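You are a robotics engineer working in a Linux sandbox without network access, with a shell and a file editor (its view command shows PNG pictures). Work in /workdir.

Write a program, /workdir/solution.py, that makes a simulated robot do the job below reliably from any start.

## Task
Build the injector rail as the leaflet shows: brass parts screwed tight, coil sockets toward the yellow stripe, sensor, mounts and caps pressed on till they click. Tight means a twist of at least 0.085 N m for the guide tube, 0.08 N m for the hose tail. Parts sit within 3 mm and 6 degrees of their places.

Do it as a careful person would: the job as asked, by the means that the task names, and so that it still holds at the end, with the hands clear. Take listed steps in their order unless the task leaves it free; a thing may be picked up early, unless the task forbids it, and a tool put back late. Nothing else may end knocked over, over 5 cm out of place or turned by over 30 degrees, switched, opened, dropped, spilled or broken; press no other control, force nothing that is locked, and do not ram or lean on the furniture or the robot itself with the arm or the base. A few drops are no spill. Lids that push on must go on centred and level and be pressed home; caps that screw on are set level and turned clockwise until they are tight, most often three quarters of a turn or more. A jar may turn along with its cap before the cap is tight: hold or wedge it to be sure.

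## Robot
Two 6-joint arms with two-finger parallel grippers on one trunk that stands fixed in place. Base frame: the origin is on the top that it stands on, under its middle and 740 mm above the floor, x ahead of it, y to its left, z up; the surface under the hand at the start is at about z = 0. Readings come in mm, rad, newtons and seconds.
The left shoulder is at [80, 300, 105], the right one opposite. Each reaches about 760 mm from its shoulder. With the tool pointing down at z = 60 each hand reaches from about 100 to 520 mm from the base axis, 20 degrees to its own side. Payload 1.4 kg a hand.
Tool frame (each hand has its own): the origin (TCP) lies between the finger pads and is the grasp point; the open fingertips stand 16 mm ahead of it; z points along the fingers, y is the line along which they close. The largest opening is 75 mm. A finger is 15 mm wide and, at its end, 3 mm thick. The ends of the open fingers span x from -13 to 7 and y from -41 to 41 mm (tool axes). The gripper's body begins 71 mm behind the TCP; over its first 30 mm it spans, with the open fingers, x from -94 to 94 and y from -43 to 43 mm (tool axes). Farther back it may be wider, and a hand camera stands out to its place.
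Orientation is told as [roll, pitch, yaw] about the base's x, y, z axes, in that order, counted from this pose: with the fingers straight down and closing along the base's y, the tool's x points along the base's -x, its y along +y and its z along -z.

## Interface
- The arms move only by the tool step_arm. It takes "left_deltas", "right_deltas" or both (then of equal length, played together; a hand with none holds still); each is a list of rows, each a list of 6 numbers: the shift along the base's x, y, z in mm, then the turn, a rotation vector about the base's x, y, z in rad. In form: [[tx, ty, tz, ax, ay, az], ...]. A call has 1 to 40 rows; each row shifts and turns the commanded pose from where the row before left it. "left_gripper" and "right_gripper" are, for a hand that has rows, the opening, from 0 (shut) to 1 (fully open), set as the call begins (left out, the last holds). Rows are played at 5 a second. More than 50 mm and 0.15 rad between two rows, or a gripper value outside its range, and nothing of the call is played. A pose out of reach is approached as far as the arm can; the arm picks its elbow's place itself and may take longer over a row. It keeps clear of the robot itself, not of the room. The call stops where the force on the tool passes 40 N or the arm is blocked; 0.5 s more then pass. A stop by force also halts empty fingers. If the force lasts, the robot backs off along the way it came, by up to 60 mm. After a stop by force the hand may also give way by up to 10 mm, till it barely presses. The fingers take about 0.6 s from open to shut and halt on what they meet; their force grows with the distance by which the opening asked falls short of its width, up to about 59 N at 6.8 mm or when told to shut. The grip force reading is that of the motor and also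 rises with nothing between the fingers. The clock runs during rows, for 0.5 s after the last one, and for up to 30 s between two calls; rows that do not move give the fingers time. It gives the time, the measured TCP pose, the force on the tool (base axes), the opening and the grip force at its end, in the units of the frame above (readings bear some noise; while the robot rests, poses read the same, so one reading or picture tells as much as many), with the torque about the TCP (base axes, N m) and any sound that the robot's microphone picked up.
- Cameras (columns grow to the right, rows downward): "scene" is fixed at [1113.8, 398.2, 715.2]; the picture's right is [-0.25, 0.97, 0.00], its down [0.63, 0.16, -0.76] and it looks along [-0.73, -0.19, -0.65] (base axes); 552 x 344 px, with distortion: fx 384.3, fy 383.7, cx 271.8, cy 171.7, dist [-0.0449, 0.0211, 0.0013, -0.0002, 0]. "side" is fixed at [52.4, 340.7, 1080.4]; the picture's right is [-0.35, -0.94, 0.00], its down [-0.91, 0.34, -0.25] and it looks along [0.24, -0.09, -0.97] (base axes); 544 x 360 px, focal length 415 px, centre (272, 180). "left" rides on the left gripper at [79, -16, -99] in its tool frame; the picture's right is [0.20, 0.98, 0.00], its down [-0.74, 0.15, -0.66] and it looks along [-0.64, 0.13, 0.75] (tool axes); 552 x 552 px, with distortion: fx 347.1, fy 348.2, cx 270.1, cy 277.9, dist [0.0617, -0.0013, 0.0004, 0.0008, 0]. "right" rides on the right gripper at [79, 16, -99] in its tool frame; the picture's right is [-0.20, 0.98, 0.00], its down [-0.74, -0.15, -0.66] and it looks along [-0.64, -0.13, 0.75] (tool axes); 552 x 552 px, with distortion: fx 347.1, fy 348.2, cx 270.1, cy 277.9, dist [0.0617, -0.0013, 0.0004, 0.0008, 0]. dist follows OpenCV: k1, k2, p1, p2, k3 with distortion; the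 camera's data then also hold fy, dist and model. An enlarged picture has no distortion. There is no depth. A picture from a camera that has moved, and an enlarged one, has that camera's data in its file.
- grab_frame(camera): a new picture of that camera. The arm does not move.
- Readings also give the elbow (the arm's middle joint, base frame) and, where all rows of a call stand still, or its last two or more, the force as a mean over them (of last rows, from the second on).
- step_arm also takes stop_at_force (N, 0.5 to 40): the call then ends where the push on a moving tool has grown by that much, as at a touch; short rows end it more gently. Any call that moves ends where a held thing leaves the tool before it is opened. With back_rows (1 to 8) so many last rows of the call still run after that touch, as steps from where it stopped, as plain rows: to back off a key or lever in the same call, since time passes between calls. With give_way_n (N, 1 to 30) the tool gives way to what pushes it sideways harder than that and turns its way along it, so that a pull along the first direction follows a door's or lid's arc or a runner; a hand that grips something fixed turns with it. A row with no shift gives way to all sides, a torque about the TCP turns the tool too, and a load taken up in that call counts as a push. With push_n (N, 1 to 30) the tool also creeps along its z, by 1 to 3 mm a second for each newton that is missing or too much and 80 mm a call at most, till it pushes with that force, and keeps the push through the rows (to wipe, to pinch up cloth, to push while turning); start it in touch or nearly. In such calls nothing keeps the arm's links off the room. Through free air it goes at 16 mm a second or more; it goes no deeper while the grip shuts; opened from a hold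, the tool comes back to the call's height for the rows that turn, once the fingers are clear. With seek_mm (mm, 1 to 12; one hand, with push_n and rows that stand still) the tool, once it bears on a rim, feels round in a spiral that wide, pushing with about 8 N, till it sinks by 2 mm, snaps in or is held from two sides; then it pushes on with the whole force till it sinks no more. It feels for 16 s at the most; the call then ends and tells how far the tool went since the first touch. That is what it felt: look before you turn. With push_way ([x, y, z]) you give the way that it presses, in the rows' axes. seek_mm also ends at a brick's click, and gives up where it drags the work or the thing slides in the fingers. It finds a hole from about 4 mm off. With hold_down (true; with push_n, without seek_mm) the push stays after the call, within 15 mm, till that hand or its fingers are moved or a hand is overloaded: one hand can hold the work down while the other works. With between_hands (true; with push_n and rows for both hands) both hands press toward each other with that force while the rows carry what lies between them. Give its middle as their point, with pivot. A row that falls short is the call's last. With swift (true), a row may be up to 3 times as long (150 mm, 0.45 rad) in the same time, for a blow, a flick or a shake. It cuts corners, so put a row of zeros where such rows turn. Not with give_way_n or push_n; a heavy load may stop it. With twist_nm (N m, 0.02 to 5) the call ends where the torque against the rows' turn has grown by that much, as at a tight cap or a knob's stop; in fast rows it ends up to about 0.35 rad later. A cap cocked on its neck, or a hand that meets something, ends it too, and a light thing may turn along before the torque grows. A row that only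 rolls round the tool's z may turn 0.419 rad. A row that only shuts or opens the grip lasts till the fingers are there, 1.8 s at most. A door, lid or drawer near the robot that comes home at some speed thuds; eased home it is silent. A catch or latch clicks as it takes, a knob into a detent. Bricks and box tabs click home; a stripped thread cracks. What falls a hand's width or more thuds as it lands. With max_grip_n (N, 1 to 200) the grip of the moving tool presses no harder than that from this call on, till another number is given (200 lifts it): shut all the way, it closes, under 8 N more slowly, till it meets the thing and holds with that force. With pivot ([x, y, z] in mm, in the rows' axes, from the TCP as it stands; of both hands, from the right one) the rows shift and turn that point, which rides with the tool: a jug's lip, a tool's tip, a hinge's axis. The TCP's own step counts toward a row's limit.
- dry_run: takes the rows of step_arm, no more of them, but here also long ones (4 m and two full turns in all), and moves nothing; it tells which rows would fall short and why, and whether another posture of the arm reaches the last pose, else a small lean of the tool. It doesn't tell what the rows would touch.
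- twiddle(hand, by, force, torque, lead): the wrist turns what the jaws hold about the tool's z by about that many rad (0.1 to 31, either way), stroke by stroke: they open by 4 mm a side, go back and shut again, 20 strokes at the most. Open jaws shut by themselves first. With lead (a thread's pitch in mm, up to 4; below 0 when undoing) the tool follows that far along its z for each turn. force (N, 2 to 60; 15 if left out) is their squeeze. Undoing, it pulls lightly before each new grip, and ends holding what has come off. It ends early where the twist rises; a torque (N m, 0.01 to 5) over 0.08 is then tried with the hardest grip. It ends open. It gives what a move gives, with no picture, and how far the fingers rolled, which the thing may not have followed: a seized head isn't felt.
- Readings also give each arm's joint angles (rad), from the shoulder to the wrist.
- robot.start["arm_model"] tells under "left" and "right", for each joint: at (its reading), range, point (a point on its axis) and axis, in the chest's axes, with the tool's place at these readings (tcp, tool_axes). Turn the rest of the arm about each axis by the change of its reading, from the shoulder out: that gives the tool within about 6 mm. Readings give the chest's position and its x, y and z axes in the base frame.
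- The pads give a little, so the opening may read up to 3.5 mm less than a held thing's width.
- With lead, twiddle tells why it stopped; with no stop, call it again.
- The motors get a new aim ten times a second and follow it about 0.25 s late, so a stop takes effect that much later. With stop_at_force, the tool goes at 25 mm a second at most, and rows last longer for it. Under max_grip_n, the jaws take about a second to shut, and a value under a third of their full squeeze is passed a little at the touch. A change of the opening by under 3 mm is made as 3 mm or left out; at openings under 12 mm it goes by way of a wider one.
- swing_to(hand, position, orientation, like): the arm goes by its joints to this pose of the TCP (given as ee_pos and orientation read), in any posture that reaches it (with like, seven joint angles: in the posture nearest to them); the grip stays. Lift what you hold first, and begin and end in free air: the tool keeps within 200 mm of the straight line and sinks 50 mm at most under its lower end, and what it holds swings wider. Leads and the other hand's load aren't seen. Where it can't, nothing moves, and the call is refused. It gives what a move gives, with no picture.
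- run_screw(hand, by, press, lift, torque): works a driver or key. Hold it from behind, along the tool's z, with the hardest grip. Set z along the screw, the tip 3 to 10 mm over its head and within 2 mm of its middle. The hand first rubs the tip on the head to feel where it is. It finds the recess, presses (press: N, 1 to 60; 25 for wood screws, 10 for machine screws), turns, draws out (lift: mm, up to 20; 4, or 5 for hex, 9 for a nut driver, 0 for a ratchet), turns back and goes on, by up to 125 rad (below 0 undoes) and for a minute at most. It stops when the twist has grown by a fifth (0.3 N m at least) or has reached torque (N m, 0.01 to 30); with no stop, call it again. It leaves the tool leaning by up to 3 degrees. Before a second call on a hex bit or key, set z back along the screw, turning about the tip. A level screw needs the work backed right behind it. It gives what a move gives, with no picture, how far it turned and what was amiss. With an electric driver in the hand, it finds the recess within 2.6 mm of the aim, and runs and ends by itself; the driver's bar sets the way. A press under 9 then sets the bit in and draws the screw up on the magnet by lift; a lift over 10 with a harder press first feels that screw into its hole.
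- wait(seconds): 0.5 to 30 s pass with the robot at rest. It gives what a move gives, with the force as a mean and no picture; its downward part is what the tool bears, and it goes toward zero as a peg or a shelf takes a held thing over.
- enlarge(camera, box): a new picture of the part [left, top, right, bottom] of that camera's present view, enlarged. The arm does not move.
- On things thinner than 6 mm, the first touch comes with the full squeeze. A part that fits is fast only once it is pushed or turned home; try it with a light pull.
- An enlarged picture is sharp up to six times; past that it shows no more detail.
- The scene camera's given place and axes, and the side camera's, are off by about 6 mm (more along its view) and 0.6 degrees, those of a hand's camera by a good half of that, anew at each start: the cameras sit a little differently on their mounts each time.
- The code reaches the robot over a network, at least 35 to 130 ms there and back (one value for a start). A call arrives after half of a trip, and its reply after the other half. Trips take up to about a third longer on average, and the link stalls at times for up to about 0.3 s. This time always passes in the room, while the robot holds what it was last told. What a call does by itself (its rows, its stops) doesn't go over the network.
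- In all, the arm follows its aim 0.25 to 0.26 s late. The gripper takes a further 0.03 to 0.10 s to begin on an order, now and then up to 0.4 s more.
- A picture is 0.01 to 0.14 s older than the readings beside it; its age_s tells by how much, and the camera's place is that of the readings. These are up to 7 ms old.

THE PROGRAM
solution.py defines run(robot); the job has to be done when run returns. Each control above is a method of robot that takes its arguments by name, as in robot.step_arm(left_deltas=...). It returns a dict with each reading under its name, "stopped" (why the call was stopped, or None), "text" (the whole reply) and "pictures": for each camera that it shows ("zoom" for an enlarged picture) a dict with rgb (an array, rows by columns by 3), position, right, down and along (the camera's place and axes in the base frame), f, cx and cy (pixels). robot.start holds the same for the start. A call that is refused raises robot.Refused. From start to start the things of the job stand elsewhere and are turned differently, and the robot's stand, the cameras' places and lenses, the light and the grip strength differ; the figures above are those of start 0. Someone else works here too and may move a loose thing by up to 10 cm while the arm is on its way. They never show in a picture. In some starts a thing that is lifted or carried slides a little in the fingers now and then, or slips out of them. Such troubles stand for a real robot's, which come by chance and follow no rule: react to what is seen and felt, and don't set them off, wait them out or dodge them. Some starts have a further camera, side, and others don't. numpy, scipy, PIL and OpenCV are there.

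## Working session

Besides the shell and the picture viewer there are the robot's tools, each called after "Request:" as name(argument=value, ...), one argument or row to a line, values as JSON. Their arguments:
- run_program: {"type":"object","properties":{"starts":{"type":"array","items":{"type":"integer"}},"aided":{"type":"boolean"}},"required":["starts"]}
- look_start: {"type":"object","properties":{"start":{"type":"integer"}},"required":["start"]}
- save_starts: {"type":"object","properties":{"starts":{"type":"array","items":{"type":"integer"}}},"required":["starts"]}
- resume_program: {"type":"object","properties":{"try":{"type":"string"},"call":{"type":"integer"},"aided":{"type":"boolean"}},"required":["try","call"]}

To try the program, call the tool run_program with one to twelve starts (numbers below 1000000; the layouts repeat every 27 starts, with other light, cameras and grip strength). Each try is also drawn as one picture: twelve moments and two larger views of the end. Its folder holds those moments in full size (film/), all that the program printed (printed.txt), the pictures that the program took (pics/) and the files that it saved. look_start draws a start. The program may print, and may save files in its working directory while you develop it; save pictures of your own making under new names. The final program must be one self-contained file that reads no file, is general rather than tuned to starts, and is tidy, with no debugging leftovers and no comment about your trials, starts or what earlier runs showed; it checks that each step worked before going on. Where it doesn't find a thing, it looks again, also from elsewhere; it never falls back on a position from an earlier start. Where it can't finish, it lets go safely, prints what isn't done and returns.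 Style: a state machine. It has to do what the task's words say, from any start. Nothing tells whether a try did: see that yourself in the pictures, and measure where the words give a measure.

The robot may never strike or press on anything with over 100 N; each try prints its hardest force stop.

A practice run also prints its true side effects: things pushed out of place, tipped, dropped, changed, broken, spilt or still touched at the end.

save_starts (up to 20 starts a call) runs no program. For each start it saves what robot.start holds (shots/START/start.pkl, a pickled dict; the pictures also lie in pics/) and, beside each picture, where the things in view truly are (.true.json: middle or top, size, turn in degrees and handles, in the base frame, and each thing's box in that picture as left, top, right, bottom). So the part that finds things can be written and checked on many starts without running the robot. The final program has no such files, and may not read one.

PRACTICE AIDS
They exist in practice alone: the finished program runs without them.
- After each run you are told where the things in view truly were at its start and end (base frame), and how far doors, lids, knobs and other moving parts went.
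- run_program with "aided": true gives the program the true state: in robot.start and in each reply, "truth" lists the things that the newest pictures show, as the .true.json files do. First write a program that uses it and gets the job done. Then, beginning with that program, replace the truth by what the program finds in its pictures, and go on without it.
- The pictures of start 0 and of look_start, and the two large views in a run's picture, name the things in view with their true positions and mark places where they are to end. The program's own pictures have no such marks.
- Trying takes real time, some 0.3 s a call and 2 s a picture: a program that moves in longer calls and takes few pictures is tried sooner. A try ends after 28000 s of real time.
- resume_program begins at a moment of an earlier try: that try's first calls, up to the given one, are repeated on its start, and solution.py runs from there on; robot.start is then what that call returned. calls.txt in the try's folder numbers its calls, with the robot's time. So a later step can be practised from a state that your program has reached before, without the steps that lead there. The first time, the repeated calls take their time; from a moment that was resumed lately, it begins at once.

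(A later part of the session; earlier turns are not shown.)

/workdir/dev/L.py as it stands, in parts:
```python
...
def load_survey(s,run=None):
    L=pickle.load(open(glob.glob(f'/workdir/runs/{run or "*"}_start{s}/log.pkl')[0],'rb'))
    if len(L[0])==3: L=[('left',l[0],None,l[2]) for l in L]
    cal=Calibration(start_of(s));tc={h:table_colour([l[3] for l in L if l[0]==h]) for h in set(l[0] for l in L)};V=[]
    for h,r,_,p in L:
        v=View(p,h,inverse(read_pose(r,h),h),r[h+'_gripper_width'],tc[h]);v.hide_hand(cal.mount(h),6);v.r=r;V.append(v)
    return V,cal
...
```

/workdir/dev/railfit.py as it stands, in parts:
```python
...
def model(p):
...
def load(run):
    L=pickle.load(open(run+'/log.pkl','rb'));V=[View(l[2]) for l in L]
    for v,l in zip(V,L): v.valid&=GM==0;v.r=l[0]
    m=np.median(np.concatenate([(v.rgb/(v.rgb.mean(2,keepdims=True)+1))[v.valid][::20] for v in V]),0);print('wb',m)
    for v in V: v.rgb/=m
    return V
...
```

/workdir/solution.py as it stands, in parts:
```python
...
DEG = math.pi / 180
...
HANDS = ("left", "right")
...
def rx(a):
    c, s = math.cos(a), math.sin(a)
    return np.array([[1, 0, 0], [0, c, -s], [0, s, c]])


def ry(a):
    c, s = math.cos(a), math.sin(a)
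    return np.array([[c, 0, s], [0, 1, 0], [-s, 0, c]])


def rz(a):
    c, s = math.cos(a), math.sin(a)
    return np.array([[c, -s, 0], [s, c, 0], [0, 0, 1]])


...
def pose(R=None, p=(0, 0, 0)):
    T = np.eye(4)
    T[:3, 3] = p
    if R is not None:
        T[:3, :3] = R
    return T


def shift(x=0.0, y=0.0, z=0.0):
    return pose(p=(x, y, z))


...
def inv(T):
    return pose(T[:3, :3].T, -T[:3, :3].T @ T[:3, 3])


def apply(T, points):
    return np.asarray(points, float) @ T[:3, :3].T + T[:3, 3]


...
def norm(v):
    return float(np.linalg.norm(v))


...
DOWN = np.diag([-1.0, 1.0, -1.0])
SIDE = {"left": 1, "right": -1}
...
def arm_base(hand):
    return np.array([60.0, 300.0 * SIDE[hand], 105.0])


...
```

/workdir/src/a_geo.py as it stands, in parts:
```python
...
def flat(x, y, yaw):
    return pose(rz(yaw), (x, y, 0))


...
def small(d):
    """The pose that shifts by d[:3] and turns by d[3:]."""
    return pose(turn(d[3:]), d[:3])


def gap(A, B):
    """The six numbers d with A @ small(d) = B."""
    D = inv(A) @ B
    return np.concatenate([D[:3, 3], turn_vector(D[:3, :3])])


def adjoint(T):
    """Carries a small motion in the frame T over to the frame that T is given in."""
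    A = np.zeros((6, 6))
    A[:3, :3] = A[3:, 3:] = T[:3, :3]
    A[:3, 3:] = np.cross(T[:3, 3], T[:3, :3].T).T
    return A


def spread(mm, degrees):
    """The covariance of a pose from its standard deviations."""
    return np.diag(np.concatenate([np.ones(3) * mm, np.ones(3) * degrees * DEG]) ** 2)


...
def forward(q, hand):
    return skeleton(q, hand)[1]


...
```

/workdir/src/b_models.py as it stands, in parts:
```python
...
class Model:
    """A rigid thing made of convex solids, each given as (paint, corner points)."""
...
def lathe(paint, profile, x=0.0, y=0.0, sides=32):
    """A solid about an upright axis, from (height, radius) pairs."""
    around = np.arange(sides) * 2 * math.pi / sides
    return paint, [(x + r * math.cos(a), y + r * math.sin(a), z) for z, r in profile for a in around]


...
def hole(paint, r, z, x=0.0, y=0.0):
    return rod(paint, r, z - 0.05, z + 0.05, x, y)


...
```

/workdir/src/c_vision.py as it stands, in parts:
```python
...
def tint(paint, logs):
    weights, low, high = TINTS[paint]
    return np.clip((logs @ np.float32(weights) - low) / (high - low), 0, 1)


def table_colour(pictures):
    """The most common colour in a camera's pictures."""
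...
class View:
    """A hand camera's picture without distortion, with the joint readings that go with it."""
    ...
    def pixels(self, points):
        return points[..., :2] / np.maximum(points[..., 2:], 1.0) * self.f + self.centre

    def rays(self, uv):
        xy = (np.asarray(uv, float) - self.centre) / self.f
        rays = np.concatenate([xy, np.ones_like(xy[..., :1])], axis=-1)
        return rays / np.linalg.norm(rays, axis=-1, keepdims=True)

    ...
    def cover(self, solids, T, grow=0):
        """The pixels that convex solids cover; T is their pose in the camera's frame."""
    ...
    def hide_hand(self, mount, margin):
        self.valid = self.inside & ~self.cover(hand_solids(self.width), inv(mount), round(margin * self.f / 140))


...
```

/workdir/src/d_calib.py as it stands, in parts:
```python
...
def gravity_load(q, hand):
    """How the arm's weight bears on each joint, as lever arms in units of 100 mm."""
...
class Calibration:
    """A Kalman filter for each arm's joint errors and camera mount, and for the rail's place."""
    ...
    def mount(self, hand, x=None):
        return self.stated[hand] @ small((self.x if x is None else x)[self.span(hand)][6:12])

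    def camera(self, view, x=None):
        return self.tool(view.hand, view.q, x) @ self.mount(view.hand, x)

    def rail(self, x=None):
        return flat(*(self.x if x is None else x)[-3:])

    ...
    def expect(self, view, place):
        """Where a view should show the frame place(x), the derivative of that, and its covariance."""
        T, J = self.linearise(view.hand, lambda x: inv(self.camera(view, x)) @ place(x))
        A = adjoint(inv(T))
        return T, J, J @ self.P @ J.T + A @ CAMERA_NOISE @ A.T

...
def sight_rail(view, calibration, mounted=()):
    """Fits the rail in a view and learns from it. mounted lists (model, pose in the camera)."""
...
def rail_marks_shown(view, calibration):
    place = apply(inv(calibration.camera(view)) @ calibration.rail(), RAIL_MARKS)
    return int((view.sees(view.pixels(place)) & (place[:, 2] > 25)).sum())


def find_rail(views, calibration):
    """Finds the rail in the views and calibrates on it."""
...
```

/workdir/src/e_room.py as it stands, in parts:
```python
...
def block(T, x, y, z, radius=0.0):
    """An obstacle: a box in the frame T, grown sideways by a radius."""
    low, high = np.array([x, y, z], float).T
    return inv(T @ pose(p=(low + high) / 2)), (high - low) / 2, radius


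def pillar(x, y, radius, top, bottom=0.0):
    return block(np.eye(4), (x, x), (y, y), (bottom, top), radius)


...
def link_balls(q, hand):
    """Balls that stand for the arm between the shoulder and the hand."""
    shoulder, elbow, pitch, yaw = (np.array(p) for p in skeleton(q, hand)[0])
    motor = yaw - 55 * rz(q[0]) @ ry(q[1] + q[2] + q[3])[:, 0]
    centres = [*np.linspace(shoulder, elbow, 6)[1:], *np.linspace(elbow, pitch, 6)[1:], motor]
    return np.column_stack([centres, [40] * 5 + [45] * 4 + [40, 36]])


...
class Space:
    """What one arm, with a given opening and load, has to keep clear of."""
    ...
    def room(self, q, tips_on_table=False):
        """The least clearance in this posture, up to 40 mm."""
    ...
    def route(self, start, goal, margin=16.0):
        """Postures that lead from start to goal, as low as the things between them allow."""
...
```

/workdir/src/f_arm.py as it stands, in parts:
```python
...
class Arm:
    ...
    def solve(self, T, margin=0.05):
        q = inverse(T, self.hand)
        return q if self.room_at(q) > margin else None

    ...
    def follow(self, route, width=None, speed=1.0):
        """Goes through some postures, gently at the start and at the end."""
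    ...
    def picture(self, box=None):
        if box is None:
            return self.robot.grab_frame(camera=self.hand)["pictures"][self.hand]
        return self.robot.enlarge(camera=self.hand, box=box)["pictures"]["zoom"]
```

View /tmp/a.png

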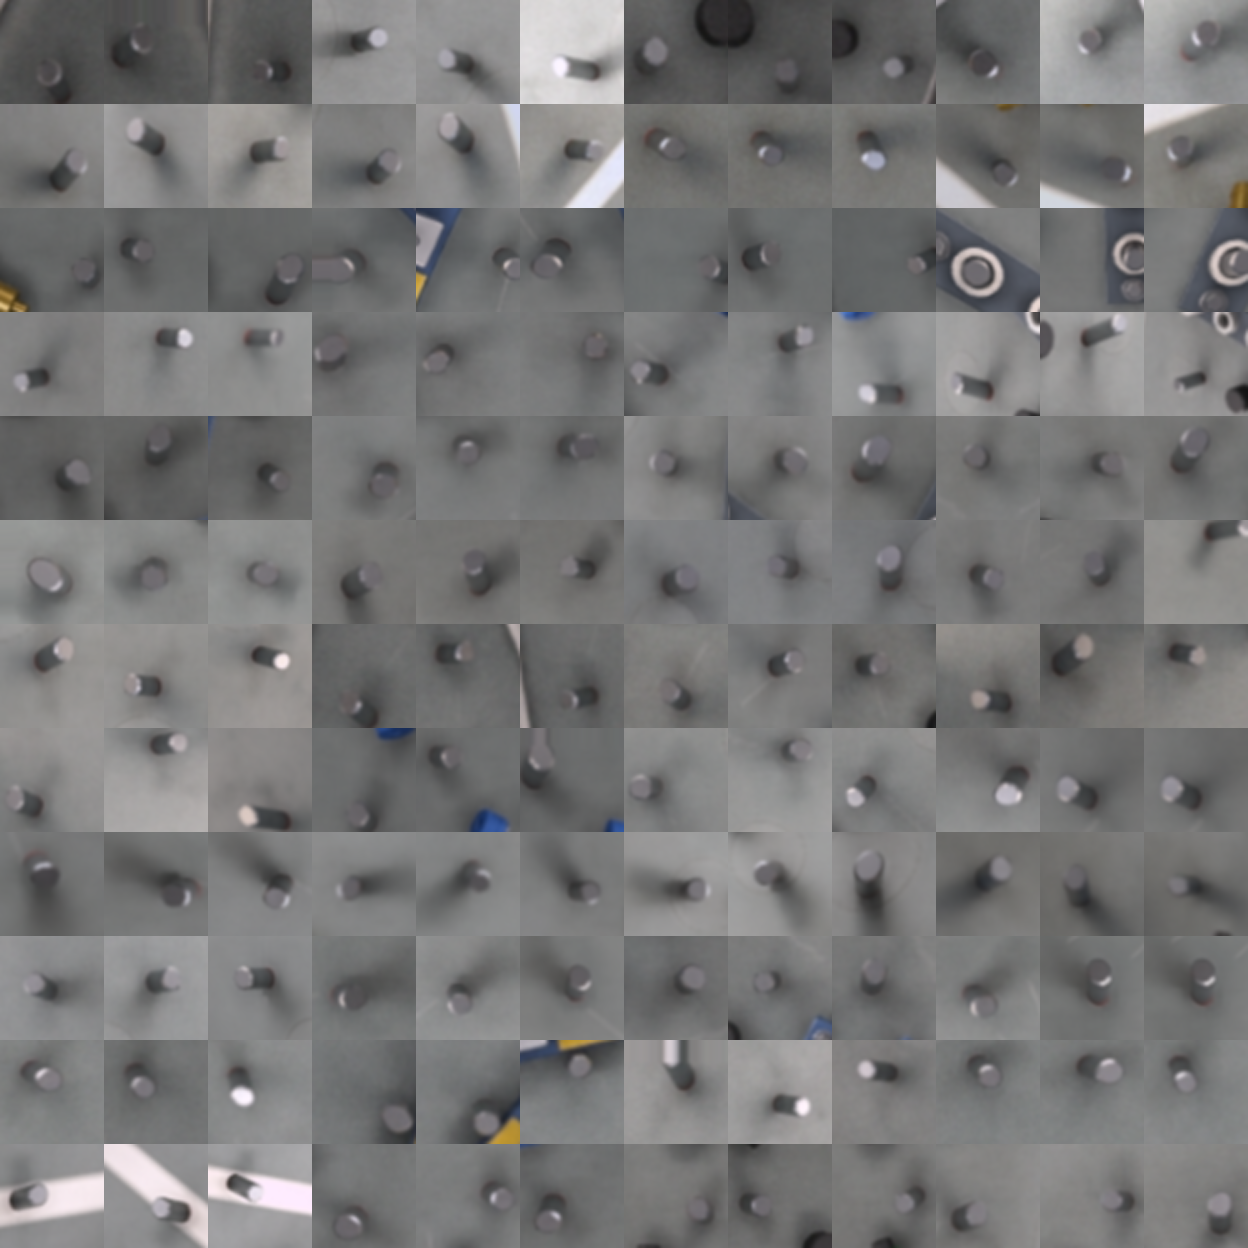

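```bash
cd /workdir/src && cat > b_parts.py <<'E'
def nut(z0, z1):
    """The brass parts' hexagon, with a flat toward +x."""
    paint, points = rod("brass", 13.3, z0, z1, sides=6)
    return paint, np.array(points) @ rz(30 * DEG).T


class Kind:
    """A sort of part. Its frame has the origin in its foot and z along its axis."""

    def __init__(self, name, count, paint, solids, radius, zone, stances):
        self.name, self.count, self.paint, self.model = name, count, paint, Model(solids)
        self.radius, self.zone = radius, zone  # where the fingers take it
        self.length = self.model.points[:, 2].max()
        self.stances = {}
        for stance, tilt in stances.items():
            T = pose(ry(tilt * DEG)) @ shift(z=-self.length / 2)
            self.stances[stance] = shift(z=-apply(T, self.model.points)[:, 2].min()) @ T


PLUNGER = Kind("plunger", 4, "steel", [lathe("steel", [(1.5, 6), (25, 6), (26, 5)]), rod("orange", 5.6, 0, 1.5)],
               6, (2, 26), {"upright": 0, "lying": 90, "inverted": 180})
TUBE = Kind("guide tube", 4, "brass", [nut(0, 12), rod("brass", 8.5, 12, 39), rod("brass", 3.5, 39, 48)],
            8.5, (12, 39), {"lying": 97, "upright": 0})
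TAIL = Kind("hose tail", 1, "brass", [nut(0, 16), lathe("brass", [(16, 6), (36, 6), (40, 4.5)])],
            6, (16, 38), {"lying": 102, "upright": 0})
SENSOR = Kind("sensor", 1, "green", [rod("brass", 4, 0, 11), rod("green", 9, 11, 30), rod("black", 7, 30, 38)],
              9, (11, 30), {"lying": 90, "inverted": 180})
MOUNT = Kind("mount", 2, "blue", [rod("blue", 10, 0, 15), rod("steel", 8, 15, 16), rod("steel", 2.5, 16, 25)],
             10, (0, 15), {"lying": 90, "upright": 0})
COIL = Kind("coil", 4, "orange", [rod("steel", 15, 0, 1.5), rod("orange", 14.5, 1.5, 25.5), rod("steel", 15, 25.5, 27),
                                  hole("orange", 9, 27), box("black", (13, 27), (-8, 8), (8, 22))],
            15, (0, 27), {"upright": 0})
CAP = Kind("cap", 4, "black", [lathe("black", [(0, 11.5), (14, 11.5), (15, 10.5)])],
           11.5, (0, 15), {"upright": 0, "lying": 90})
KINDS = (PLUNGER, TUBE, TAIL, SENSOR, MOUNT, COIL, CAP)


E
cat > d_find.py <<'E'
# ------------------------------------------------------------- finding parts

class Plan:
    """A map of the table around a point, drawn from views: where each paint shows, and small sharp shapes."""

    PAINTS = ("brass", "blue", "green", "orange", "black")

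    def __init__(self, views, centre, half, cell=2.0):
        self.cell, self.corner = cell, np.array(centre[:2]) - half
        size = (round(2 * half / cell),) * 2
        sums, self.seen = np.zeros((len(self.PAINTS) + 1, *size), np.float32), np.zeros(size, np.float32)
        for view in views:
            to_camera = inv(view.camera) @ shift(*self.corner, 11)
            lens = np.array([[view.f, 0, view.centre[0]], [0, view.f, view.centre[1]], [0, 0, 1]])
            H = lens @ (to_camera[:3, [0, 1, 3]] * [cell, cell, 1])

            def laid_flat(image):
                return cv2.warpPerspective(np.float32(image), H, size, flags=cv2.INTER_LINEAR | cv2.WARP_INVERSE_MAP)
            uv = np.stack(np.meshgrid(*(np.linspace(0, n - 1, 24) for n in view.size)), -1)
            steep = cv2.resize(np.maximum(-(view.rays(uv) @ view.camera[2, :3]), 0), view.size)
            ahead = np.add.outer(H[2, 1] * np.arange(size[1]), H[2, 0] * np.arange(size[0])) + H[2, 2] > 0
            weight = laid_flat(np.where(view.open & (steep > 0.4), steep ** 4, 0)) * ahead
            blur = max(0.4, 0.4 * cell * view.f / view.camera[2, 3])
            logs = laid_flat(cv2.GaussianBlur(view.logs, (0, 0), blur))
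            logs -= cv2.resize(cv2.medianBlur(np.uint8(np.clip(logs[::4, ::4].mean(2) * 80 + 160, 0, 255)), 13)
                               / 80 - 2, size)[..., None].astype(np.float32)
            dx, dy = (cv2.Sobel(logs @ CONTRAST, -1, *d) / 8 for d in ((1, 0), (0, 1)))
            inner = cv2.erode(np.uint8(weight > 0), np.ones((5, 5)))
            xx, xy, yy = (cv2.GaussianBlur(p.sum(2) * inner, (0, 0), 5 / cell) for p in (dx * dx, dx * dy, dy * dy))
            sharp = np.sqrt(np.maximum((xx + yy) / 2 - np.hypot((xx - yy) / 2, xy), 0))
            sums += np.array([tint(paint, logs) for paint in self.PAINTS] + [sharp]) * weight
            self.seen += weight
        self.maps = dict(zip((*self.PAINTS, "steel"), sums / (self.seen + 0.01)))

    def peaks(self, paint, floor):
        """Places (x, y) where a paint is thickest, best first."""
        image = self.maps[paint]
        if paint != "steel":
            image = cv2.GaussianBlur(image, (0, 0), (8 if paint in ("brass", "orange") else 5) / self.cell)
        top = cv2.dilate(image, np.ones((2 * round(9 / self.cell) + 1,) * 2))
        rows, columns = np.nonzero((image >= top) & (image > floor))
        order = np.argsort(-image[rows, columns])
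        return [(self.corner + self.cell * np.array([columns[i], rows[i]]), image[rows[i], columns[i]]) for i in order]


E
cd /workdir && cat > dev/exp_cal2.py <<'E'
import pickle
def run(robot):
    rng=np.random.default_rng(1); cal=Calibration(robot.start); A={h:Arm(robot,h,cal) for h in HANDS}; log=[]; zl=[]
    def look(a,box=None):
        p=a.picture(box); log.append((a.hand,{k:v for k,v in a.reading.items() if k!='pictures'},None,p)); return a.hand,a.read_q,a.width,p
    def view(x):
        h,q,w,p=x; v=View(p,h,q,w,A[h].table); v.hide_hand(cal.mount(h),5); return v
    def go(a,q,w=0): a.follow([a.q,np.array(q,float)],w)
    for h,a in A.items(): go(a,[a.q[0],-.1,1.45,1.45,0,0])
    raw=[]
    for h,fan in (('right',(-.2,-.6,-1.)),('left',(-1.,-.6,-.2,.2,.6,1.,1.4))):
        a=A[h]; s=SIDE[h]
        for x in fan: go(a,[s*x,-.1,1.45,1.45,-.45*s,1.57*s]); raw.append(look(a))
        a.table=table_colour([x[3] for x in raw if x[0]==h]); go(a,[.5*s,-.6,1.9,1.45,0,0])
    V=[view(x) for x in raw]; print(find_rail(V,cal),cal.x[-3:])
    def blocks(a):
        o=A['left' if a.hand=='right' else 'right']; B=np.concatenate([link_balls(o.q,o.hand),[(*apply(o.pose,(-30,0,-60)),110)]])
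        return FIXED_BLOCKS+[block(cal.rail(),(-50,50),(-150,150),(0,55)),block(cal.rail(),(190,500),(-400,400),(0,300)),block(np.eye(4),(-200,900),(-900,1000),(0,35))]+[pillar(x,y,r,z+r,z-r) for x,y,z,r in B]
    def pose_for(a,p,dist,tilt,lean,roll,ray=(0,-.35,1)):
        d=p-arm_base(a.hand); R=rz(math.atan2(d[1],d[0]))@ry(-tilt)@rx(lean)@rz(roll)@DOWN; X=cal.mount(a.hand)
        u=R@X[:3,:3]@ray; u/=norm(u); q=a.solve(pose(R,p-u*dist-R@X[:3,3]))
        return q,-u[2]
    def travel(a,q):
        r=Space(a.hand,blocks(a),0).route(a.q,q)
        if r: a.follow(r,0)
        return r
    for h in ('right','left'):
        a=A[h]; sp=Space(h,blocks(a),0); C=[]
        for _ in range(3000):
            q,st=pose_for(a,apply(cal.rail(),(0,rng.uniform(-90,90),20)),rng.uniform(170,380),rng.uniform(-.4,1.),rng.uniform(-.8,.8),rng.uniform(-2,2))
            if q is not None and st>.55 and sp.room(q)>20: C.append(q)
            if len(C)>200: break
        C=np.array(C); pick=[0]
        for _ in range(19): pick.append(int(np.argmax(np.min([np.linalg.norm((C-C[i])*[1,1,1,1,1,.5],axis=1) for i in pick],0))))
        todo=[C[i] for i in pick]; out=[]
        while todo:
            q=todo.pop(int(np.argmin([norm(x-a.q) for x in todo])))
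            if travel(a,q):
                v=view(look(a)); V.append(v); f=sight_rail(v,cal); out.append('%d/%.1f'%(f.support*100,f.surprise) if f else '-')
        print(h,len(C),*out)
        if h=='right': travel(a,np.array([-.5,-.6,1.9,1.45,0,0]))
    pickle.dump(log,open('log.pkl','wb')); log=[]
    for v in V: v.camera=cal.camera(v); v.open=v.valid&~v.cover(RAIL.corners,inv(v.camera)@cal.rail(),3)
    plan=Plan(V,cal.rail()[:3,3],480); a=A['left']; T=[]
    for paint,n in (('brass',5),('blue',1),('green',1),('orange',1),('black',2)):
        T+=[np.array([*p,10]) for p,s in plan.peaks(paint,.15) if 170<norm(p-[60,300])<480 and apply(inv(cal.rail()),[*p,0])[0]<180][:n]
    T+=[np.array(t['centre']) for t in TRUTH if t['name']=='plunger' and 170<norm(np.array(t['centre'][:2])-[60,300])<480][:2]
    T+=[apply(cal.rail(),p) for p in ((10,21,45),(10,104,45),(10,-104,45),(-30,104,28))]
    for p in T:
        for want in (1,.6):
            sp=Space('left',blocks(a),0); C=[pose_for(a,p,190,rng.uniform(-.4,.8),rng.uniform(-.8,.8),rng.uniform(-2,2)) for _ in range(400)]
            C=sorted([c for c in C if c[0] is not None and sp.room(c[0])>18],key=lambda c:abs(c[1]-want)+.03*norm(c[0]-a.q))
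            if C and travel(a,C[0][0]):
                v=view(look(a)); u=v.pixels(apply(inv(cal.camera(v)),p)); look(a,[int(u[0]-69),int(u[1]-69),int(u[0]+69),int(u[1]+69)])
    pickle.dump((log,cal.x,cal.P),open('zoom.pkl','wb'))
E
python3 - <<'E'
import pickle
L=pickle.load(open('/workdir/dev/layouts.pkl','rb'))
open('/tmp/truth.py','w').write('TRUTH='+repr([{'name':t['name'],'centre':t['centre']} for s in (8,11) for t in L[s] if t['name']=='plunger' and t['centre'][1]>100 and t['centre'][0]>400 and (s==8 or t['centre'][1]>150)])+'\n')
E
cat src/*.py /tmp/truth.py dev/exp_cal2.py > solution.py; cat /tmp/truth.py; python3 -c "exec(open('solution.py').read())"
```

```text
TRUTH=[{'name': 'plunger', 'centre': [419.0, 110.0, 13.0]}, {'name': 'plunger', 'centre': [423.0, 196.0, 13.0]}]
```

Request:
run_program(
  starts=[0,8,11],
)

```text
start 0: the program ran to its end; ended at 270 s after 189 calls; force stops 0; side effects: none; picture: runs/011_start0/film.png
truly, at the start (base frame, mm): plunger middle [505.0, 112.0, 13.0], turned -59.0 degrees; injector coil middle [173.0, 92.0, 14.0], turned 153.0 degrees; plunger middle [476.0, -133.0, 13.0], turned -12.0 degrees; injector coil middle [428.0, 80.0, 14.0], turned 104.0 degrees; plunger middle [406.0, 149.0, 13.0], turned 46.0 degrees; injector coil middle [379.0, 378.0, 14.0], turned 15.0 degrees; plunger middle [80.0, -22.0, 13.0], turned -127.0 degrees; injector coil middle [444.0, 235.0, 14.0], turned -154.0 degrees; guide tube middle [351.0, 483.0, 10.0], turned -8.0 degrees; coil cap middle [352.0, -183.0, 8.0], turned -120.0 degrees; guide tube middle [266.0, 465.0, 10.0], turned -32.0 degrees; coil cap middle [445.0, 134.0, 8.0], turned -98.0 degrees; guide tube middle [653.0, 457.0, 10.0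], turned 97.0 degrees; coil cap middle [415.0, -12.0, 8.0], turned 142.0 degrees; guide tube middle [211.0, 366.0, 10.0], turned -71.0 degrees; coil cap middle [470.0, 6.0, 8.0], turned 173.0 degrees
truly, at the end (base frame, mm): plunger middle [505.0, 112.0, 13.0], turned -59.0 degrees; injector coil middle [173.0, 92.0, 14.0], turned 153.0 degrees; plunger middle [476.0, -133.0, 13.0], turned -12.0 degrees; injector coil middle [428.0, 80.0, 14.0], turned 104.0 degrees; plunger middle [406.0, 149.0, 13.0], turned 46.0 degrees; injector coil middle [379.0, 378.0, 14.0], turned 15.0 degrees; plunger middle [80.0, -22.0, 13.0], turned -127.0 degrees; injector coil middle [444.0, 235.0, 14.0], turned -154.0 degrees; guide tube middle [351.0, 483.0, 10.0], turned -8.0 degrees; coil cap middle [352.0, -183.0, 8.0], turned -120.0 degrees; guide tube middle [266.0, 465.0, 10.0], turned -32.0 degrees; coil cap middle [445.0, 134.0, 8.0], turned -98.0 degrees; guide tube middle [653.0, 457.0, 10.0], turned 97.0 degrees; coil cap middle [415.0, -12.0, 8.0], turned 142.0 degrees; guide tube middle [211.0, 366.0, 10.0], turned -71.0 degrees; coil cap middle [470.0, 6.0, 8.0], turned 173.0 degrees
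True [ 3.06181136e+02  1.42373098e+02 -2.96745824e-02]
right 201 76/1.7 81/2.5 83/2.2 77/1.6 85/2.9 85/1.8 85/1.6 81/1.6 71/3.0 77/2.5 64/1.4 85/1.5 71/1.7 72/1.0 68/2.3 71/2.3 64/2.9 76/1.3 77/1.7 73/2.1
left 201 84/2.5 85/2.7 80/1.7 92/3.6 77/3.6 75/2.0 65/3.1 75/3.4 80/2.9 83/2.9 64/2.4 88/3.3 84/2.0 89/0.6 82/5.6 89/2.1 74/1.7 75/2.6 - -

start 8: the program ran to its end; ended at 287 s after 196 calls; force stops 0; side effects: none; picture: runs/011_start8/film.png
truly, at the start (base frame, mm): plunger middle [157.0, -138.0, 13.0], turned 130.0 degrees; injector coil middle [504.0, 648.0, 14.0], turned 129.0 degrees; plunger middle [225.0, 55.0, 13.0], turned -131.0 degrees; injector coil middle [237.0, 500.0, 14.0], turned -139.0 degrees; plunger middle [366.0, -155.0, 13.0], turned 3.0 degrees; injector coil middle [504.0, 516.0, 14.0], turned -161.0 degrees; plunger middle [419.0, 110.0, 13.0], turned 58.0 degrees; injector coil middle [479.0, 361.0, 14.0], turned 21.0 degrees; guide tube middle [466.0, 231.0, 10.0], turned 160.0 degrees; coil cap middle [393.0, -61.0, 8.0], turned -153.0 degrees; guide tube middle [195.0, 260.0, 10.0], turned 100.0 degrees; coil cap middle [340.0, -218.0, 8.0], turned 72.0 degrees; guide tube middle [185.0, 594.0, 10.0], turned -133.0 degrees; coil cap middle [358.0, 14.0, 8.0], turned -62.0 degrees; guide tube middle [393.0, 202.0, 10.0], turned 102.0 degrees; coil cap middle [445.0, 31.0, 8.0], turned 18.0 degrees
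truly, at the end (base frame, mm): plunger middle [157.0, -138.0, 13.0], turned 130.0 degrees; injector coil middle [504.0, 648.0, 14.0], turned 129.0 degrees; plunger middle [225.0, 55.0, 13.0], turned -131.0 degrees; injector coil middle [237.0, 500.0, 14.0], turned -139.0 degrees; plunger middle [366.0, -155.0, 13.0], turned 3.0 degrees; injector coil middle [504.0, 516.0, 14.0], turned -161.0 degrees; plunger middle [419.0, 110.0, 13.0], turned 58.0 degrees; injector coil middle [479.0, 361.0, 14.0], turned 21.0 degrees; guide tube middle [466.0, 231.0, 10.0], turned 160.0 degrees; coil cap middle [393.0, -61.0, 8.0], turned -153.0 degrees; guide tube middle [195.0, 260.0, 10.0], turned 100.0 degrees; coil cap middle [340.0, -218.0, 8.0], turned 72.0 degrees; guide tube middle [185.0, 594.0, 10.0], turned -133.0 degrees; coil cap middle [358.0, 14.0, 8.0], turned -62.0 degrees; guide tube middle [393.0, 202.0, 10.0], turned 102.0 degrees; coil cap middle [445.0, 31.0, 8.0], turned 18.0 degrees
True [3.30827701e+02 2.04095847e+02 1.43663765e-02]
right 201 81/2.0 72/2.2 71/1.5 76/2.0 83/2.0 72/3.2 76/3.4 79/2.0 81/1.7 82/2.7 84/3.2 76/2.3 80/3.3 75/1.1 70/1.9 73/2.4 66/2.3 68/1.8 54/3.7 70/1.3
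left 201 82/2.2 83/2.0 86/3.4 88/3.2 71/1.3 69/2.7 84/4.3 63/2.7 82/2.7 90/3.0 66/1.8 66/1.0 74/1.2 81/3.0 81/3.9 81/2.4 66/2.0 86/4.3 91/1.4 62/5.5

start 11: the program ran to its end; ended at 270 s after 198 calls; force stops 0; side effects: none; picture: runs/011_start11/film.png
truly, at the start (base frame, mm): plunger middle [527.0, -144.0, 13.0], turned 135.0 degrees; injector coil middle [521.0, 365.0, 14.0], turned -131.0 degrees; plunger middle [208.0, 171.0, 13.0], turned -29.0 degrees; injector coil middle [374.0, 592.0, 14.0], turned 105.0 degrees; plunger middle [423.0, 196.0, 13.0], turned 125.0 degrees; injector coil middle [498.0, 272.0, 14.0], turned -68.0 degrees; plunger middle [417.0, 102.0, 13.0], turned 56.0 degrees; injector coil middle [427.0, 330.0, 14.0], turned -157.0 degrees; guide tube middle [234.0, 478.0, 10.0], turned 99.0 degrees; coil cap middle [448.0, 151.0, 8.0], turned -158.0 degrees; guide tube middle [643.0, 592.0, 10.0], turned -178.0 degrees; coil cap middle [422.0, -79.0, 8.0], turned -76.0 degrees; guide tube middle [436.0, 455.0, 10.0], turned 83.0 degrees; coil cap middle [516.0, 219.0, 8.0], turned 161.0 degrees; guide tube middle [192.0, 275.0, 10.0], turned 30.0 degrees; coil cap middle [115.0, 184.0, 8.0], turned 155.0 degrees
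truly, at the end (base frame, mm): plunger middle [527.0, -144.0, 13.0], turned 135.0 degrees; injector coil middle [521.0, 365.0, 14.0], turned -131.0 degrees; plunger middle [208.0, 171.0, 13.0], turned -29.0 degrees; injector coil middle [374.0, 592.0, 14.0], turned 105.0 degrees; plunger middle [423.0, 196.0, 13.0], turned 125.0 degrees; injector coil middle [498.0, 272.0, 14.0], turned -68.0 degrees; plunger middle [417.0, 102.0, 13.0], turned 56.0 degrees; injector coil middle [427.0, 330.0, 14.0], turned -157.0 degrees; guide tube middle [234.0, 478.0, 10.0], turned 99.0 degrees; coil cap middle [448.0, 151.0, 8.0], turned -158.0 degrees; guide tube middle [643.0, 592.0, 10.0], turned -178.0 degrees; coil cap middle [422.0, -79.0, 8.0], turned -76.0 degrees; guide tube middle [436.0, 455.0, 10.0], turned 83.0 degrees; coil cap middle [516.0, 219.0, 8.0], turned 161.0 degrees; guide tube middle [192.0, 275.0, 10.0], turned 30.0 degrees; coil cap middle [115.0, 184.0, 8.0], turned 155.0 degrees
True [ 3.16932614e+02  2.96958911e+02 -1.10015709e-03]
right 170 81/1.3 79/2.2 73/1.8 72/3.8 74/1.6 70/2.8 61/1.7 66/3.4 57/2.3 74/2.0 77/1.2 77/1.3 63/4.0 84/4.0 78/2.7 86/1.8 90/1.7 87/1.7 88/3.4 78/1.7
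left 201 83/2.8 89/2.7 80/3.6 90/2.7 70/1.9 82/2.3 67/1.3 67/2.9 85/3.0 90/2.5 91/1.5 77/1.5 73/2.4 66/3.2 66/2.8 75/1.7 88/2.4 78/2.3 79/2.4 83/1.4
```

```bash
cd /workdir && cat > dev/err2.py <<'E'
exec(open('/workdir/dev/L.py').read())
from scipy.optimize import least_squares
D={}
for run,s in (('011',0),('011',8),('011',11),('006',0),('006',2),('006',4)):
    V,cal=load_survey(s,run);find_rail(V,cal)
    for v in V:
        T,J,S=cal.expect(v,cal.rail)
        if rail_marks_shown(v,cal)<5: continue
        A=adjoint(inv(T));f=Fit(v,RAIL,T,A@spread(np.ones(3)*6,np.ones(3)*2)@A.T,12)
        if f.support>.6: D.setdefault((run,s),[cal,[]])[1].append((v.hand,v.q,f.pose,f.information,v.r))
pickle.dump({k:(c.stated,c.x,d) for k,(c,d) in D.items()},open('dev/err2.pkl','wb'))
E
python3 dev/err2.py; cat > dev/err3.py <<'E'
exec(open('/workdir/dev/L.py').read())
from scipy.optimize import least_squares
D=pickle.load(open('dev/err2.pkl','rb'))
def roll_load(q,h):
    T=forward(q,h);return T[2,1]
G=dict(off=6,mount=6,flex=6,sign=6,gain=6,base=3,tilt=2,sin=12)
SG=dict(off=3,mount=3,flex=1,sign=1,gain=2,base=10,tilt=1,sin=2)
def solve(k,h,use,show=True):
    st,x0,data=D[k];data=[d for d in data if d[0]==h];idx={};n=3
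    for g in use: idx[g]=slice(n,n+G[g]);n+=G[g]
    sig=np.concatenate([[100,100,.001 if 0 else 30]]+[[SG[g]]*G[g] for g in use]).astype(float);sig[3]=.01;sig[12:15]=.5
    load=[np.r_[gravity_load(d[1],h)[:5],roll_load(d[1],h)] for d in data];W=[]
    for d in data:
        A=adjoint(inv(d[2]));W.append(np.linalg.inv(np.linalg.cholesky(np.linalg.inv(d[3]+1e-6*np.eye(6))+A@spread(np.ones(3)*.4,np.ones(3)*.15)@A.T)))
    qm=np.mean([d[1] for d in data],0)
    def f(x,full=False):
        g=lambda n:x[idx[n]] if n in idx else np.zeros(G[n]);r=[]
        X=st[h]@small(g('mount')*[1,1,1,DEG,DEG,DEG]);R=flat(x0[-3]+x[0],x0[-2]+x[1],x0[-1]+x[2]*DEG)
        B=shift(*arm_base(h)[:2])@small(np.r_[g('base'),g('tilt')*DEG,0])@shift(*-arm_base(h)[:2])
        for d,l,w in zip(data,load,W):
            q=d[1];e=g('off')+g('flex')*l+g('sign')*np.tanh(l*8)+g('gain')*(q-qm)+g('sin')[:6]*np.sin(2*q)+g('sin')[6:]*np.cos(2*q)
            e=gap(inv(B@forward(q+e*DEG,h)@X)@R,d[2]);r.append(w@e)
        return np.array(r) if full else np.r_[np.ravel(r),x/sig]
    o=least_squares(f,np.zeros(n),loss='soft_l1',f_scale=2);r=f(o.x,True)
    print(k,h[0],len(data),'rms %.2f'%np.sqrt((r**2).mean()),*[g+str(o.x[idx[g]]) for g in use[2 if len(use)>2 else 0:]] if show else '', 'rail',(x0[-3:]*[1,1,1/DEG]+o.x[:3]) if len(use)==2 else '')
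if __name__=='__main__':
  for use in ([],['flex'],['sign'],['gain'],['base','tilt']):
    for k in D:
        for h in HANDS[:2 if k[0]=='011' else 1]: solve(k,h,['off','mount']+use)
E
python3 dev/err3.py
```

```text
('011', 0) l 23 rms 2.20 off[ 0.    0.34  0.17  2.93 -1.05  1.1 ] mount[ 2.26 -0.68 -4.5   0.33  0.44  0.16] rail [301.21 135.69  -4.19]
('011', 0) r 22 rms 1.30 off[ 0.    0.15 -0.17 -2.49 -2.86  4.17] mount[-0.59  1.21  2.9   0.26  0.17  0.08] rail [331.71 132.61  -4.55]
('011', 8) l 23 rms 1.75 off[-0.   -0.16 -0.01 -1.47  0.46  0.22] mount[ 0.57  1.24  1.35 -0.04  0.26  0.16] rail [330.43 207.08   0.94]
('011', 8) r 21 rms 1.51 off[-0.    0.63 -0.09 -1.17 -0.05  5.53] mount[-0.43  0.96  3.01  0.37  0.06 -0.05] rail [330.03 205.32   1.27]
('011', 11) l 24 rms 1.56 off[ 0.   -0.01  0.86  3.09 -0.23  1.61] mount[-1.09 -2.29 -0.59  0.3  -0.13 -0.07] rail [316.7  290.68  -1.42]
('011', 11) r 21 rms 1.48 off[ 0.    0.72  0.21  1.82 -1.23 -0.42] mount[-0.58 -0.78 -0.56 -0.29 -0.05  0.01] rail [329.18 292.87  -1.89]
('006', 0) l 27 rms 1.12 off[ 0.   -0.08  1.07  2.25 -1.13  1.25] mount[ 2.11  1.03 -6.62  0.22  0.33  0.08] rail [298.8  136.3   -4.15]
('006', 2) l 44 rms 1.29 off[-0.   -0.18  0.87  1.29  0.96  2.39] mount[-1.14 -1.9   3.13  0.03  0.19  0.17] rail [294.84 371.42   5.86]
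('006', 4) l 39 rms 1.11 off[-0.   -0.22  0.11 -2.28  2.11  2.61] mount[-0.58  2.98  3.34  0.11  0.08  0.  ] rail [322.68 423.12   0.92]
('011', 0) l 23 rms 2.07 flex[ 0.    0.25  0.35  0.29 -0.   -0.12] rail 
('011', 0) r 22 rms 1.15 flex[-0.    0.16 -0.02  0.28  0.51 -0.04] rail 
('011', 8) l 23 rms 1.68 flex[ 0.    0.17 -0.1   0.32 -0.45 -0.1 ] rail 
('011', 8) r 21 rms 1.40 flex[ 0.    0.14  0.11  0.21  0.32 -0.06] rail 
('011', 11) l 24 rms 1.31 flex[-0.    0.34  0.1   0.52  0.32 -0.1 ] rail 
('011', 11) r 21 rms 1.38 flex[-0.    0.08  0.03  0.54  0.76  0.07] rail 
('006', 0) l 27 rms 0.98 flex[-0.    0.04  0.24  0.52  0.01  0.19] rail 
('006', 2) l 44 rms 1.11 flex[-0.    0.   -0.26  0.86 -0.52  0.15] rail 
('006', 4) l 39 rms 0.98 flex[ 0.    0.15 -0.32  0.9   0.34  0.27] rail 
('011', 0) l 23 rms 2.13 sign[-0.    0.03  0.01  0.28 -0.04 -0.02] rail 
('011', 0) r 22 rms 1.27 sign[ 0.    0.01 -0.02  0.47  0.08 -0.03] rail 
('011', 8) l 23 rms 1.69 sign[ 0.   -0.02  0.01  0.13 -0.09 -0.  ] rail 
('011', 8) r 21 rms 1.51 sign[ 0.    0.06 -0.01  0.12 -0.01  0.  ] rail 
('011', 11) l 24 rms 1.35 sign[-0.   -0.    0.07  0.3   0.1  -0.03] rail 
('011', 11) r 21 rms 1.44 sign[0.   0.06 0.03 0.22 0.15 0.06] rail 
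('006', 0) l 27 rms 0.95 sign[-0.   -0.01  0.08  0.24  0.01  0.04] rail 
('006', 2) l 44 rms 1.09 sign[ 0.   -0.01  0.07  0.25 -0.13  0.04] rail 
('006', 4) l 39 rms 1.03 sign[ 0.   -0.02 -0.01  0.22  0.03  0.06] rail 
('011', 0) l 23 rms 2.19 gain[ 0.05  0.17  0.05 -0.08  0.07 -0.03] rail 
('011', 0) r 22 rms 1.15 gain[ 0.07  0.23 -0.17 -0.36 -0.26  0.01] rail 
('011', 8) l 23 rms 1.69 gain[-0.1   0.06 -0.14 -0.03  0.3   0.02] rail 
('011', 8) r 21 rms 1.41 gain[ 0.25  0.34 -0.03 -0.22 -0.06  0.  ] rail 
('011', 11) l 24 rms 1.52 gain[-0.08  0.15 -0.13 -0.28 -0.2   0.05] rail 
('011', 11) r 21 rms 1.36 gain[-0.46 -0.11 -0.28 -0.41 -0.55 -0.  ] rail 
('006', 0) l 27 rms 1.04 gain[-0.27  0.11  0.6   0.19  0.18 -0.  ] rail 
('006', 2) l 44 rms 1.19 gain[-0.16  0.09  0.23 -0.19  0.42  0.05] rail 
('006', 4) l 39 rms 0.99 gain[-0.31  0.03 -0.06 -0.61 -0.36  0.01] rail 
('011', 0) l 23 rms 1.94 base[ 0.09  0.1  -4.71] tilt[ 0.18 -0.61] rail 
('011', 0) r 22 rms 1.14 base[-0.21  0.12  0.13] tilt[-0.52 -0.25] rail 
('011', 8) l 23 rms 1.50 base[ 0.01 -0.   -3.37] tilt[ 0.11 -0.65] rail 
('011', 8) r 21 rms 1.17 base[ 0.02  0.01 -1.33] tilt[-0.34 -0.84] rail 
('011', 11) l 24 rms 1.35 base[ 0.01  0.05 -4.35] tilt[-0.09 -0.14] rail 
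('011', 11) r 21 rms 1.38 base[-0.12  0.02 -0.53] tilt[-0.81 -0.02] rail 
('006', 0) l 27 rms 1.00 base[ 0.01  0.01 -6.17] tilt[-0.06 -0.41] rail 
('006', 2) l 44 rms 1.20 base[ 0.02 -0.03 -3.52] tilt[ 0.07 -0.47] rail 
('006', 4) l 39 rms 1.07 base[ 0.01 -0.04 -0.49] tilt[-0.21  0.2 ] rail 
```

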